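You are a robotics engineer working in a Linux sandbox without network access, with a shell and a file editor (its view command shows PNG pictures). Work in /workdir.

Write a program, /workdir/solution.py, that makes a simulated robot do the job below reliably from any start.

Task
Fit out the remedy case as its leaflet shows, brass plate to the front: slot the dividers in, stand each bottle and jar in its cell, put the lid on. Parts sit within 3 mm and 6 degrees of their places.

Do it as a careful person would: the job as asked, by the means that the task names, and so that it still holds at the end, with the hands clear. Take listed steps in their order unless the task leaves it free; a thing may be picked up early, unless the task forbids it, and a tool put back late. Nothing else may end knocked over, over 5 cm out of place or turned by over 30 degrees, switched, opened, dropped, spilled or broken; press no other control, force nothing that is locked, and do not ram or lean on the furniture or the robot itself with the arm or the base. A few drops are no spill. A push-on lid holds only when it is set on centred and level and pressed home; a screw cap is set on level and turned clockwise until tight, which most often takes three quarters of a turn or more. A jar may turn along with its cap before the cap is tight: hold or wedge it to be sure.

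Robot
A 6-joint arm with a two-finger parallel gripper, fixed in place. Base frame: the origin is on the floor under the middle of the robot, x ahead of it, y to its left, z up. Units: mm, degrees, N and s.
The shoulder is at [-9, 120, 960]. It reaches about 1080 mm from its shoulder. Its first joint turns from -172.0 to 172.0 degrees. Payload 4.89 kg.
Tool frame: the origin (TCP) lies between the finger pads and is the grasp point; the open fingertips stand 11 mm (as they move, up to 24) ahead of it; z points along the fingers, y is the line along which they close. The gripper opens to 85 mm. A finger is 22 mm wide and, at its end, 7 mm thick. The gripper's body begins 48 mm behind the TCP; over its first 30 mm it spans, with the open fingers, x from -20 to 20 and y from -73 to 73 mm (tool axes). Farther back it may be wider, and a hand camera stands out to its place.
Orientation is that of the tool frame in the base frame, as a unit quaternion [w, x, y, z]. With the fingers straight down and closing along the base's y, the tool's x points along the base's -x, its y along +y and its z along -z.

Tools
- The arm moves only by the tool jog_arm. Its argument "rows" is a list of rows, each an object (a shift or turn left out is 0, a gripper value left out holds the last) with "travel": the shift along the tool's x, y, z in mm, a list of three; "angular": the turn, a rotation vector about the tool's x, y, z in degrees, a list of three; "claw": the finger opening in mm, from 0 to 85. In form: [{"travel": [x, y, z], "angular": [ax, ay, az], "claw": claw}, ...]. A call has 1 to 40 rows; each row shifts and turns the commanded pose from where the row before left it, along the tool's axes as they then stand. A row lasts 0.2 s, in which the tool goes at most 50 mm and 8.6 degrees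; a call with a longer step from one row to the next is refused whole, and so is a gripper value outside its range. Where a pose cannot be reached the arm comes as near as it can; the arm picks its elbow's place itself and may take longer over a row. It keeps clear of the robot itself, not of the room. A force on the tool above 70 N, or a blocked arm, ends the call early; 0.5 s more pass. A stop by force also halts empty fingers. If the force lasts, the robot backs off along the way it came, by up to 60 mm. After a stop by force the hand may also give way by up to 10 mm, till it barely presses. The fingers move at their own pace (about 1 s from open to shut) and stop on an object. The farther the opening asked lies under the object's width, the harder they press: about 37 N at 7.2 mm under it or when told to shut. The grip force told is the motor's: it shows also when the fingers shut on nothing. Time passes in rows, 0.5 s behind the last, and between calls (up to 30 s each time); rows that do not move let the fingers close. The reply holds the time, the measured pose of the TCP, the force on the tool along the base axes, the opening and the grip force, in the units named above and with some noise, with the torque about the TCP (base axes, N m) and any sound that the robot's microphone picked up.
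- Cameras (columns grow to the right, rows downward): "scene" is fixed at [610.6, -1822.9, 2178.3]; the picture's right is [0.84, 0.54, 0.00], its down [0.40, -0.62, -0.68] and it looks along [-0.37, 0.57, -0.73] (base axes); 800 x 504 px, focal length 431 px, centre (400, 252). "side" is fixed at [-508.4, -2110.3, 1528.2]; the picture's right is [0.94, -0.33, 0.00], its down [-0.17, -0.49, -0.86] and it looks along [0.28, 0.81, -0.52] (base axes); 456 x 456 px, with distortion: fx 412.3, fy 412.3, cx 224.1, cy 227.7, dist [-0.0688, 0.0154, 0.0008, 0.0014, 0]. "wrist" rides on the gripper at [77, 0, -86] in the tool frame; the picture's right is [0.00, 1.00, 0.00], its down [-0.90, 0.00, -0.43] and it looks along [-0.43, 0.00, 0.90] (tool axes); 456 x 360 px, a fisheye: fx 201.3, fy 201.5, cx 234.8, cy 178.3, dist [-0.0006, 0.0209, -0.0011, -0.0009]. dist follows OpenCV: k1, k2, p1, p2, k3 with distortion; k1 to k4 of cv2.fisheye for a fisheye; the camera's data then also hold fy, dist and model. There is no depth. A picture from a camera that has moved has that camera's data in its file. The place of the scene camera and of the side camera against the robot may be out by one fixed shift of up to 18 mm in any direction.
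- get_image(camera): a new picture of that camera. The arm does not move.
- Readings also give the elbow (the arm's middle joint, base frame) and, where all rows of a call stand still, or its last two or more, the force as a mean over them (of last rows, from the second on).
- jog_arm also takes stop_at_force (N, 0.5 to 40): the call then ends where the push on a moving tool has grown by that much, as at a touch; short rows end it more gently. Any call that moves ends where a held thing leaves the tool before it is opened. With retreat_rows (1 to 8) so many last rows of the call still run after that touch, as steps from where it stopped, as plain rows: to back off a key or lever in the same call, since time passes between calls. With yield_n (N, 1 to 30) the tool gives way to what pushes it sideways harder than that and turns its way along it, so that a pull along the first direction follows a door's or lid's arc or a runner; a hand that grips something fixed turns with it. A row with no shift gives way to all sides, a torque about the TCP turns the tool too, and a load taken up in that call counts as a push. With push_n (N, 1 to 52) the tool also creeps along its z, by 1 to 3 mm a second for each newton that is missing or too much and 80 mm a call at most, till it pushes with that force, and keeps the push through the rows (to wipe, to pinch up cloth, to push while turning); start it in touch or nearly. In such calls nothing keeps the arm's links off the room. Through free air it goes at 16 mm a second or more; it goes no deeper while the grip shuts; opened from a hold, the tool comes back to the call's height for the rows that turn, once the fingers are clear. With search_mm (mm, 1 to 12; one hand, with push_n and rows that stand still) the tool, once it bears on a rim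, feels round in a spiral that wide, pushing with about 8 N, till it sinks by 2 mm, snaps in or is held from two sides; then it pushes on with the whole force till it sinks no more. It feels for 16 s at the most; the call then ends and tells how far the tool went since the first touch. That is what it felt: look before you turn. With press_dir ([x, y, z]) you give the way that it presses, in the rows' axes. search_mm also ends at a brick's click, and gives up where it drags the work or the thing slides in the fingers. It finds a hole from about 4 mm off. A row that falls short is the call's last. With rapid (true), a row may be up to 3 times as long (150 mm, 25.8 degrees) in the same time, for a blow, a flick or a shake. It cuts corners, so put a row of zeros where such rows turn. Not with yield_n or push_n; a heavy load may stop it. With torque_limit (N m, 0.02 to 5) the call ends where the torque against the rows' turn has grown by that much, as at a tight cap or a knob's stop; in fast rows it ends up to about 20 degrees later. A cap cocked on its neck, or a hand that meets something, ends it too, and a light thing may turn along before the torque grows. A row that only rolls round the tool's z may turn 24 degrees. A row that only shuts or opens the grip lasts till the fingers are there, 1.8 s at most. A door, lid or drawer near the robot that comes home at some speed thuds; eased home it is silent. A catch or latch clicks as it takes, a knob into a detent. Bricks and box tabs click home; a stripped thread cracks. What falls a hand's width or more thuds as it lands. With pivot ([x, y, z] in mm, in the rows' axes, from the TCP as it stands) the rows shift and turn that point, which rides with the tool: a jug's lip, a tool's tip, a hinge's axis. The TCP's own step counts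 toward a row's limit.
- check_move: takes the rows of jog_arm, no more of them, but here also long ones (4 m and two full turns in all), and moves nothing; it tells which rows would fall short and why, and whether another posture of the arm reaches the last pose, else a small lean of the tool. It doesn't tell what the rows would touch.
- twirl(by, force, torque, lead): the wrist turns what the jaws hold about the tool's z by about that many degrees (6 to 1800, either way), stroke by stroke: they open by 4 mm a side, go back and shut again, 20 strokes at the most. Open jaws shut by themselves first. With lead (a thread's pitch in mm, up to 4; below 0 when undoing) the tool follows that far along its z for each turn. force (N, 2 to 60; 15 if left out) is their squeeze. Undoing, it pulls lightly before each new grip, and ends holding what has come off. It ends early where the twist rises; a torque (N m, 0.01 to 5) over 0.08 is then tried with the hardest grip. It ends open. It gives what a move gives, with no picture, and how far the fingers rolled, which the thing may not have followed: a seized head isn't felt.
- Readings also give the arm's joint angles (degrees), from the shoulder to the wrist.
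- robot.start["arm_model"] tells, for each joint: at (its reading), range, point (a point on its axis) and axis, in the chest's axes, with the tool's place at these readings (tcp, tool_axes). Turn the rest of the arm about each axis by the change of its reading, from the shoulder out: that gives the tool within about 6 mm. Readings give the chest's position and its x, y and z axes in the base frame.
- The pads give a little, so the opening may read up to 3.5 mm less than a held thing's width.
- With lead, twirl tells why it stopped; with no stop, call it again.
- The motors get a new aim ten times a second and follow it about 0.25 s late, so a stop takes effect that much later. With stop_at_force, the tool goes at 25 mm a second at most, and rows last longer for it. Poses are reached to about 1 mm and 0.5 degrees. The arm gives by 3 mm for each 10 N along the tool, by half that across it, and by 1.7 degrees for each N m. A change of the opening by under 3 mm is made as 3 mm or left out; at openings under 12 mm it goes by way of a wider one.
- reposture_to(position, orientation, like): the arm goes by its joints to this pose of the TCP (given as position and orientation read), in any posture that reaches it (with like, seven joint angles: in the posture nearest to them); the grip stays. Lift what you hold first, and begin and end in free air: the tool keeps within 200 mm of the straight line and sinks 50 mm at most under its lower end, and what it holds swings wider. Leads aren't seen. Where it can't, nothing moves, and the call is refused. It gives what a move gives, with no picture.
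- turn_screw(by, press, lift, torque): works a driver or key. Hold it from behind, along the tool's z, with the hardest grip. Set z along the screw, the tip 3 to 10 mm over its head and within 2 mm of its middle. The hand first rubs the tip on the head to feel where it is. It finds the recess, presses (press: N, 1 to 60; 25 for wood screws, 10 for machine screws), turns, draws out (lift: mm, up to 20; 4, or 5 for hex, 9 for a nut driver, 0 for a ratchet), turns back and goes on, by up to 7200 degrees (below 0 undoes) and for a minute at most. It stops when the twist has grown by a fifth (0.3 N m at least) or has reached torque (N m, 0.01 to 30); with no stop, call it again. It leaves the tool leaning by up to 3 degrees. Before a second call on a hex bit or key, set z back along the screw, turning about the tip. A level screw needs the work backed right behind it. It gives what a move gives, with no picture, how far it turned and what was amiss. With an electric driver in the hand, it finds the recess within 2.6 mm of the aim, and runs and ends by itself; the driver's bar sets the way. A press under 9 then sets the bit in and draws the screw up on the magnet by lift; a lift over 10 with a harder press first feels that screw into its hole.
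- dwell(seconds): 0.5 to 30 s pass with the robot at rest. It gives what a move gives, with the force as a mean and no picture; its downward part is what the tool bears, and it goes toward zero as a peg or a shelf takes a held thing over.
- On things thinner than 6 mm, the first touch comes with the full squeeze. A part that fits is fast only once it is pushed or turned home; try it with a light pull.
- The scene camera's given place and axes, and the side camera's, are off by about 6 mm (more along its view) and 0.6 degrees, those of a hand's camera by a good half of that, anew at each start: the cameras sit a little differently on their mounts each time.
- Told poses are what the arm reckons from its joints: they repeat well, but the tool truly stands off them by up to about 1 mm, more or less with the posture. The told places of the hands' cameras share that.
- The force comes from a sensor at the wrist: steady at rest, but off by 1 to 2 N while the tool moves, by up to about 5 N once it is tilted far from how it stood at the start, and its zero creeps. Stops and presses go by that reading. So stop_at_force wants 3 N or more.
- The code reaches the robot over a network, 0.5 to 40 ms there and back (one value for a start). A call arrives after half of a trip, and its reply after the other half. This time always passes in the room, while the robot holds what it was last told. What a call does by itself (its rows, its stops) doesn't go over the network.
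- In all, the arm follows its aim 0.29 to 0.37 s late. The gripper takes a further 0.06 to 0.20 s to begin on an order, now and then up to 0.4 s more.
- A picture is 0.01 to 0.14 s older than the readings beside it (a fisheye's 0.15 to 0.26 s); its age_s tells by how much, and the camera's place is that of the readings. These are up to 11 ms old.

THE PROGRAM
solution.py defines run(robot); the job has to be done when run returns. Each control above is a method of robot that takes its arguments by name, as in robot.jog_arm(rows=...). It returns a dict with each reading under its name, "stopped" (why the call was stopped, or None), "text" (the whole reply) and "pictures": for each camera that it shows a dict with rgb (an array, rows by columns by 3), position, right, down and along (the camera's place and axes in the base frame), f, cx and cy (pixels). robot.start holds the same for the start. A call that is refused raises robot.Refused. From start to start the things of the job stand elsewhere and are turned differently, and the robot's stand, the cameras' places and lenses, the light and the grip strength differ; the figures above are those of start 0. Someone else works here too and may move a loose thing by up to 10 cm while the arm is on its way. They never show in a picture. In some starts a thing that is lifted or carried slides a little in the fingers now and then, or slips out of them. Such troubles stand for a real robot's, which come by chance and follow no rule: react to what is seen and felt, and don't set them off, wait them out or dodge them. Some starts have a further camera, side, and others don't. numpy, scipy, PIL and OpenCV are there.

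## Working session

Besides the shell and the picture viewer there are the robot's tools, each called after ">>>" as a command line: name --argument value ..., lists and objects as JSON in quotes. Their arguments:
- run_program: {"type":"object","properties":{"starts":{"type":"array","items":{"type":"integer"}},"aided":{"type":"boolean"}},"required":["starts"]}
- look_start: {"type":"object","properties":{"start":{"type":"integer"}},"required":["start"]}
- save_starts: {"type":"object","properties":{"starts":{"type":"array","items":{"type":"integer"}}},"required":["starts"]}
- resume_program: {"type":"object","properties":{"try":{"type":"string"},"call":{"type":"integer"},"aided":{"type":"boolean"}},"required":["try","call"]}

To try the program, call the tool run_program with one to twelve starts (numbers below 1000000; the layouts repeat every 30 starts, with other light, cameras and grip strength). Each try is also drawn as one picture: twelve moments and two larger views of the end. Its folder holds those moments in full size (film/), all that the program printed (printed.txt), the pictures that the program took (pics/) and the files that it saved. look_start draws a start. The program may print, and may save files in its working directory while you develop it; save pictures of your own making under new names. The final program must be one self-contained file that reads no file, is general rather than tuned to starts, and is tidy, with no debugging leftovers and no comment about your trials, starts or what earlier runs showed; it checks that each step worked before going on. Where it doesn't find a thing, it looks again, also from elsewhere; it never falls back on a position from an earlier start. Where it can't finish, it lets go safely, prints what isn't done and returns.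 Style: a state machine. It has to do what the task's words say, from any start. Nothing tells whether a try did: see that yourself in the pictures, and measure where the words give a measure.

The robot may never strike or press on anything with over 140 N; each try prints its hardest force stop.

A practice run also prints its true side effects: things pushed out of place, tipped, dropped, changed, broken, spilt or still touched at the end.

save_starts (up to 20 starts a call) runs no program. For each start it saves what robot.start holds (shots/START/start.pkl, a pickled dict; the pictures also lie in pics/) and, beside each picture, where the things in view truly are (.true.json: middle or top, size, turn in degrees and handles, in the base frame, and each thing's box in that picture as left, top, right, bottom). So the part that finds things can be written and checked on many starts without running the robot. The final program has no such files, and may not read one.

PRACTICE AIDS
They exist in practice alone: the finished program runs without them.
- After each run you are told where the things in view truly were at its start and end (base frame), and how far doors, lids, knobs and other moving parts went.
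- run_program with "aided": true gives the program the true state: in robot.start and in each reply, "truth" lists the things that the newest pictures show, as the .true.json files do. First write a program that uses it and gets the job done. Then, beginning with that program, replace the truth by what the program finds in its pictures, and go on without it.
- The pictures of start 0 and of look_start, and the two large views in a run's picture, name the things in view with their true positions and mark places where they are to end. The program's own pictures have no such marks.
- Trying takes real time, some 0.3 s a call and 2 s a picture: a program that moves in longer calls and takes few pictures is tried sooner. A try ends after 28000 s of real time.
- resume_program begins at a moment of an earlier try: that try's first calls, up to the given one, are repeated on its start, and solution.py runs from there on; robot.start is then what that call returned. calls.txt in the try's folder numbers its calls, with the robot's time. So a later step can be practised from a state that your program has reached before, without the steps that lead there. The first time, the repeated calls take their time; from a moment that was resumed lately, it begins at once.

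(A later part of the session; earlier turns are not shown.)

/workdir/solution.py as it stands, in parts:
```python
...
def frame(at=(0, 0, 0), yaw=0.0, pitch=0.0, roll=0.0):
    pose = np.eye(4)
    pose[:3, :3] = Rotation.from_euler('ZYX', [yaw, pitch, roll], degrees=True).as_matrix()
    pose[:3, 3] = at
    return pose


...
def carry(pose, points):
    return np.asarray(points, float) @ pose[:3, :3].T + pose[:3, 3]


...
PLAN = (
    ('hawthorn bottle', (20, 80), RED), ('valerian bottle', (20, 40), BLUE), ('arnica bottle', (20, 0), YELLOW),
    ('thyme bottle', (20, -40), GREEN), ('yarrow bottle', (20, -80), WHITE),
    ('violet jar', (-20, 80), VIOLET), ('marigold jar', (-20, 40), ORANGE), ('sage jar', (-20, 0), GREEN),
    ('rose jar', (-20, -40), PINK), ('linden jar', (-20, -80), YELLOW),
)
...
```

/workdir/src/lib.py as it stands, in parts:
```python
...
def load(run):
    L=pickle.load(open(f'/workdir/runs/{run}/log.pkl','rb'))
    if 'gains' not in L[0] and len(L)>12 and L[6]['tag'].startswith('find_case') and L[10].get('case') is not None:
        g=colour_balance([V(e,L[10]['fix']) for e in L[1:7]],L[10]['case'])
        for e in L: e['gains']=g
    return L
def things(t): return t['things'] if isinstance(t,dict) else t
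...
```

View /workdir/v/a.png

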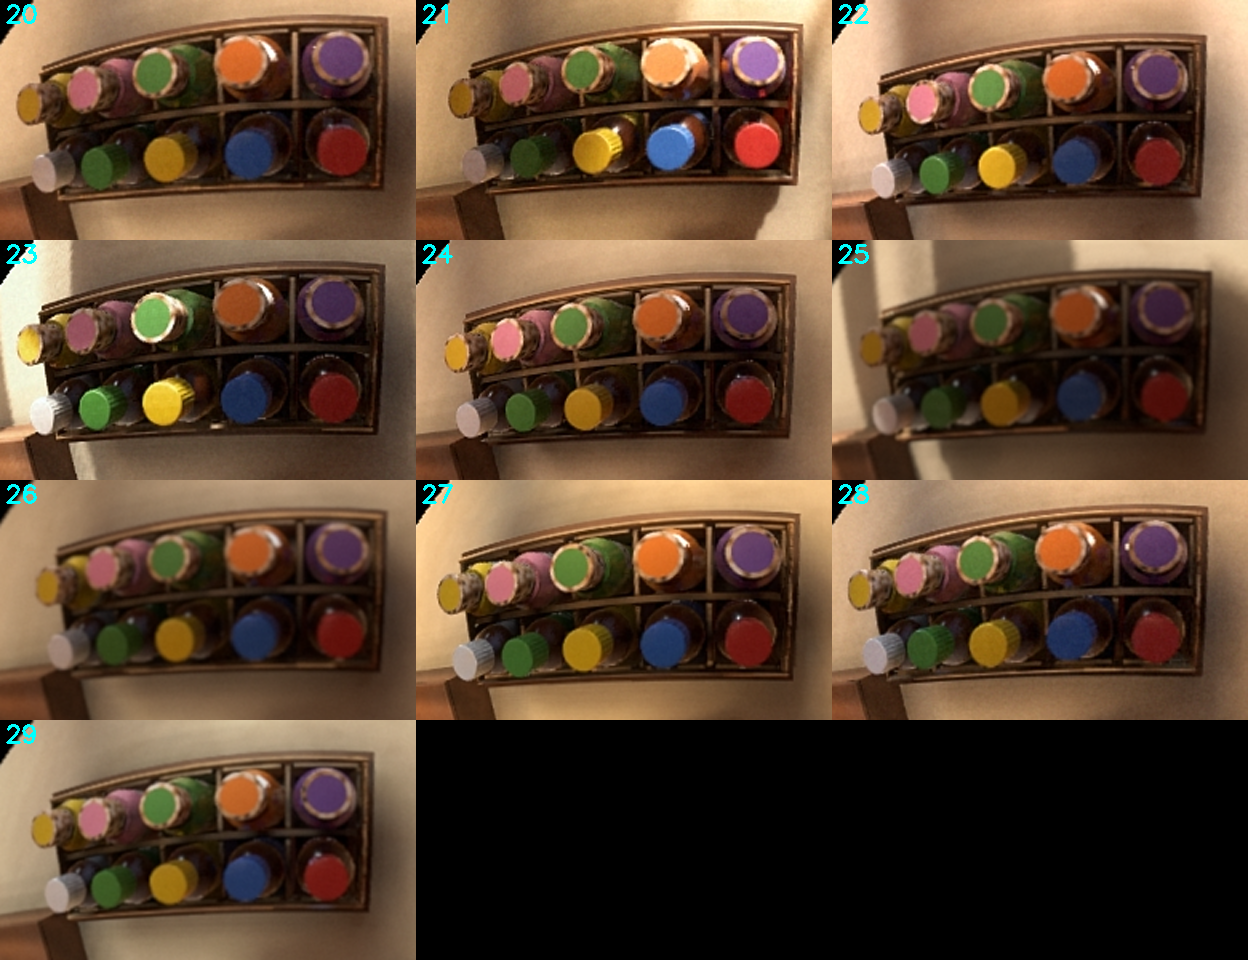

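View /workdir/runs/041_start29/film.png

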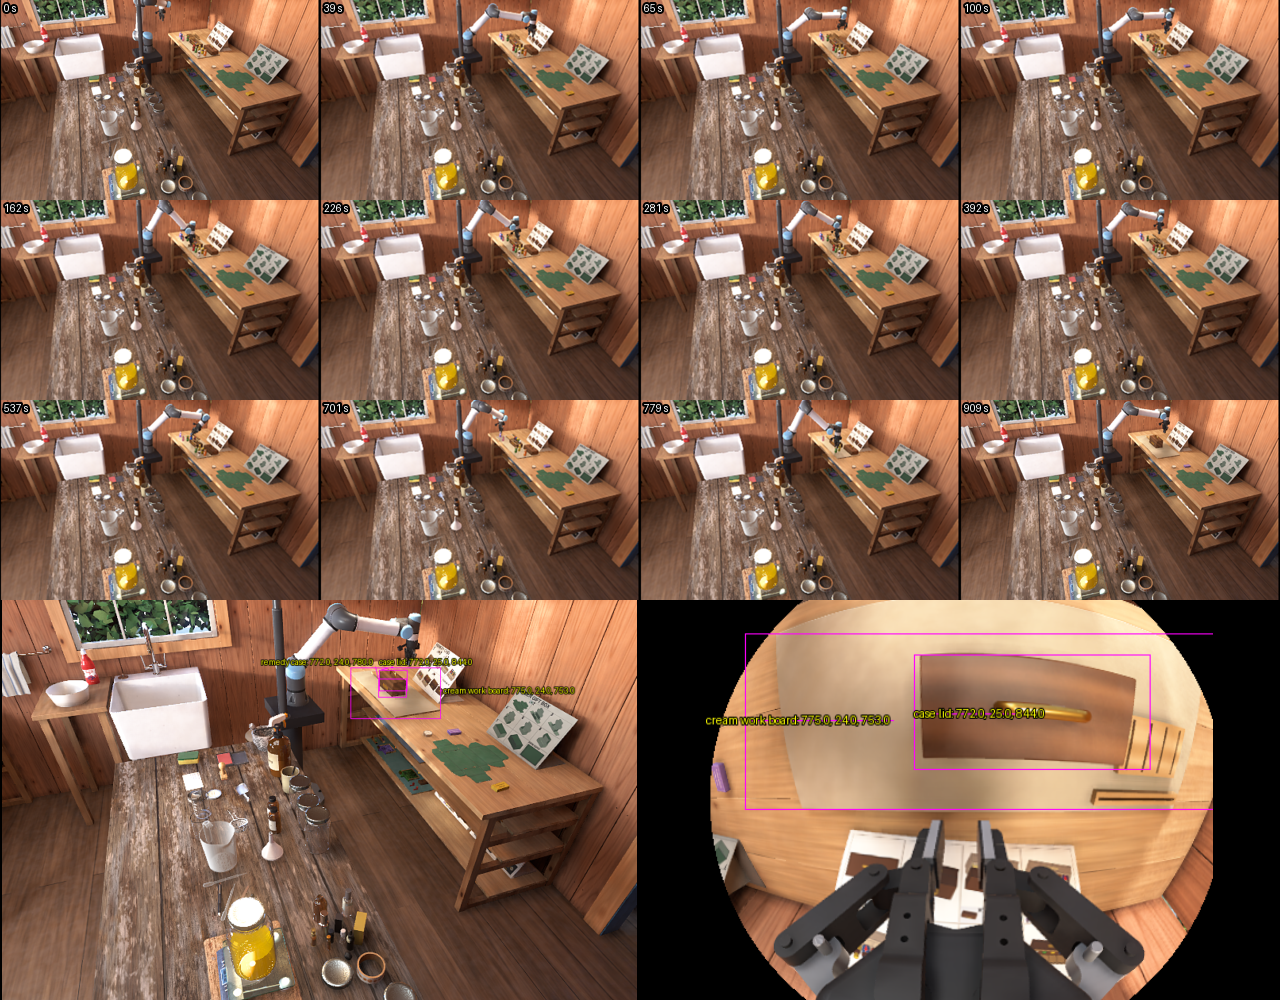

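```bash
cd /workdir/src; cat > t_mg.py <<'E'
exec(open('lib.py').read())
O=[]
for f in sorted(glob.glob('/workdir/runs/03[19]_*/log.pkl')):
    L=pickle.load(open(f,'rb')); T={}
    for e in L[-9:]:
        for t in things(e['truth']): T[t['name']]=t
    c=[t for n,t in T.items() if n=='remedy case']
    if not c: print('no case',f); continue
    c=c[0]
    if not O: print(c, T['corked rose jar'])
    k=[k for k in c if 'turn' in k or 'yaw' in k][0]
    C=frame(c['centre'],c[k]+90)
    for name,cell,_ in PLAN:
        t=[t for n,t in T.items() if name.split()[0] in n][0]; d=carry(inv(C),t['centre'])[:2]-cell
        O.append((norm(d),*d,f.split('/')[3],name,t['tilt']))
A=np.array([o[:3] for o in O]); print(len(A),'mean',A.mean(0),'sd',A.std(0),'pct',np.percentile(A[:,0],[50,90,99,100]))
for o in sorted(O)[-6:]: print(np.round(o[:3],1),o[3:])
E
python t_mg.py; for n in 20 29; do cat ../runs/041_start$n/printed.txt; done; cmp ../solution.py ../runs/041_start20/solution.py && echo same
```

```text
no case /workdir/runs/031_start197/log.pkl
no case /workdir/runs/031_start199/log.pkl
no case /workdir/runs/031_start210/log.pkl
no case /workdir/runs/031_start211/log.pkl
no case /workdir/runs/031_start212/log.pkl
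no case /workdir/runs/031_start213/log.pkl
{'name': 'remedy case', 'centre': [842.0, -73.0, 780.0], 'size': [224.0, 104.0, 57.0], 'yaw': -104.0, 'tilt': 0, 'foot_top_z': [752.0, 809.0]} {'name': 'corked rose jar', 'centre': [812.0, -108.0, 802.0], 'size': [33.0, 33.0, 80.0], 'yaw': -104.0, 'tilt': 0, 'foot_top_z': [762.0, 842.0]}
no case /workdir/runs/031_start215/log.pkl
no case /workdir/runs/031_start216/log.pkl
no case /workdir/runs/031_start217/log.pkl
no case /workdir/runs/031_start218/log.pkl
no case /workdir/runs/031_start219/log.pkl
no case /workdir/runs/039_start249/log.pkl
no case /workdir/runs/039_start250/log.pkl
no case /workdir/runs/039_start258/log.pkl
no case /workdir/runs/039_start336/log.pkl
no case /workdir/runs/039_start339/log.pkl
no case /workdir/runs/039_start345/log.pkl
no case /workdir/runs/039_start349/log.pkl
no case /workdir/runs/039_start373/log.pkl
no case /workdir/runs/039_start377/log.pkl
40 mean [ 1.07 -0.03 -0.09] sd [0.51 0.81 0.86] pct [0.82 1.69 2.33 2.59]
[ 1.6  1.4 -0.8] ('039_start405', 'arnica bottle', 0)
[1.7 0.4 1.6] ('039_start252', 'linden jar', 0)
[ 1.7 -0.6 -1.6] ('031_start214', 'violet jar', 0)
[ 1.8 -1.1 -1.5] ('031_start214', 'arnica bottle', 0)
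[ 1.9 -1.5 -1.2] ('031_start214', 'hawthorn bottle', 0)
[2.6 2.  1.7] ('039_start252', 'sage jar', 0)
long divider: the part slipped out of the fingers
The case is fitted out and its lid is on.
short divider 1: the part slipped out of the fingers
valerian bottle: the part slipped out of the fingers
The case is fitted out and its lid is on.
same
```

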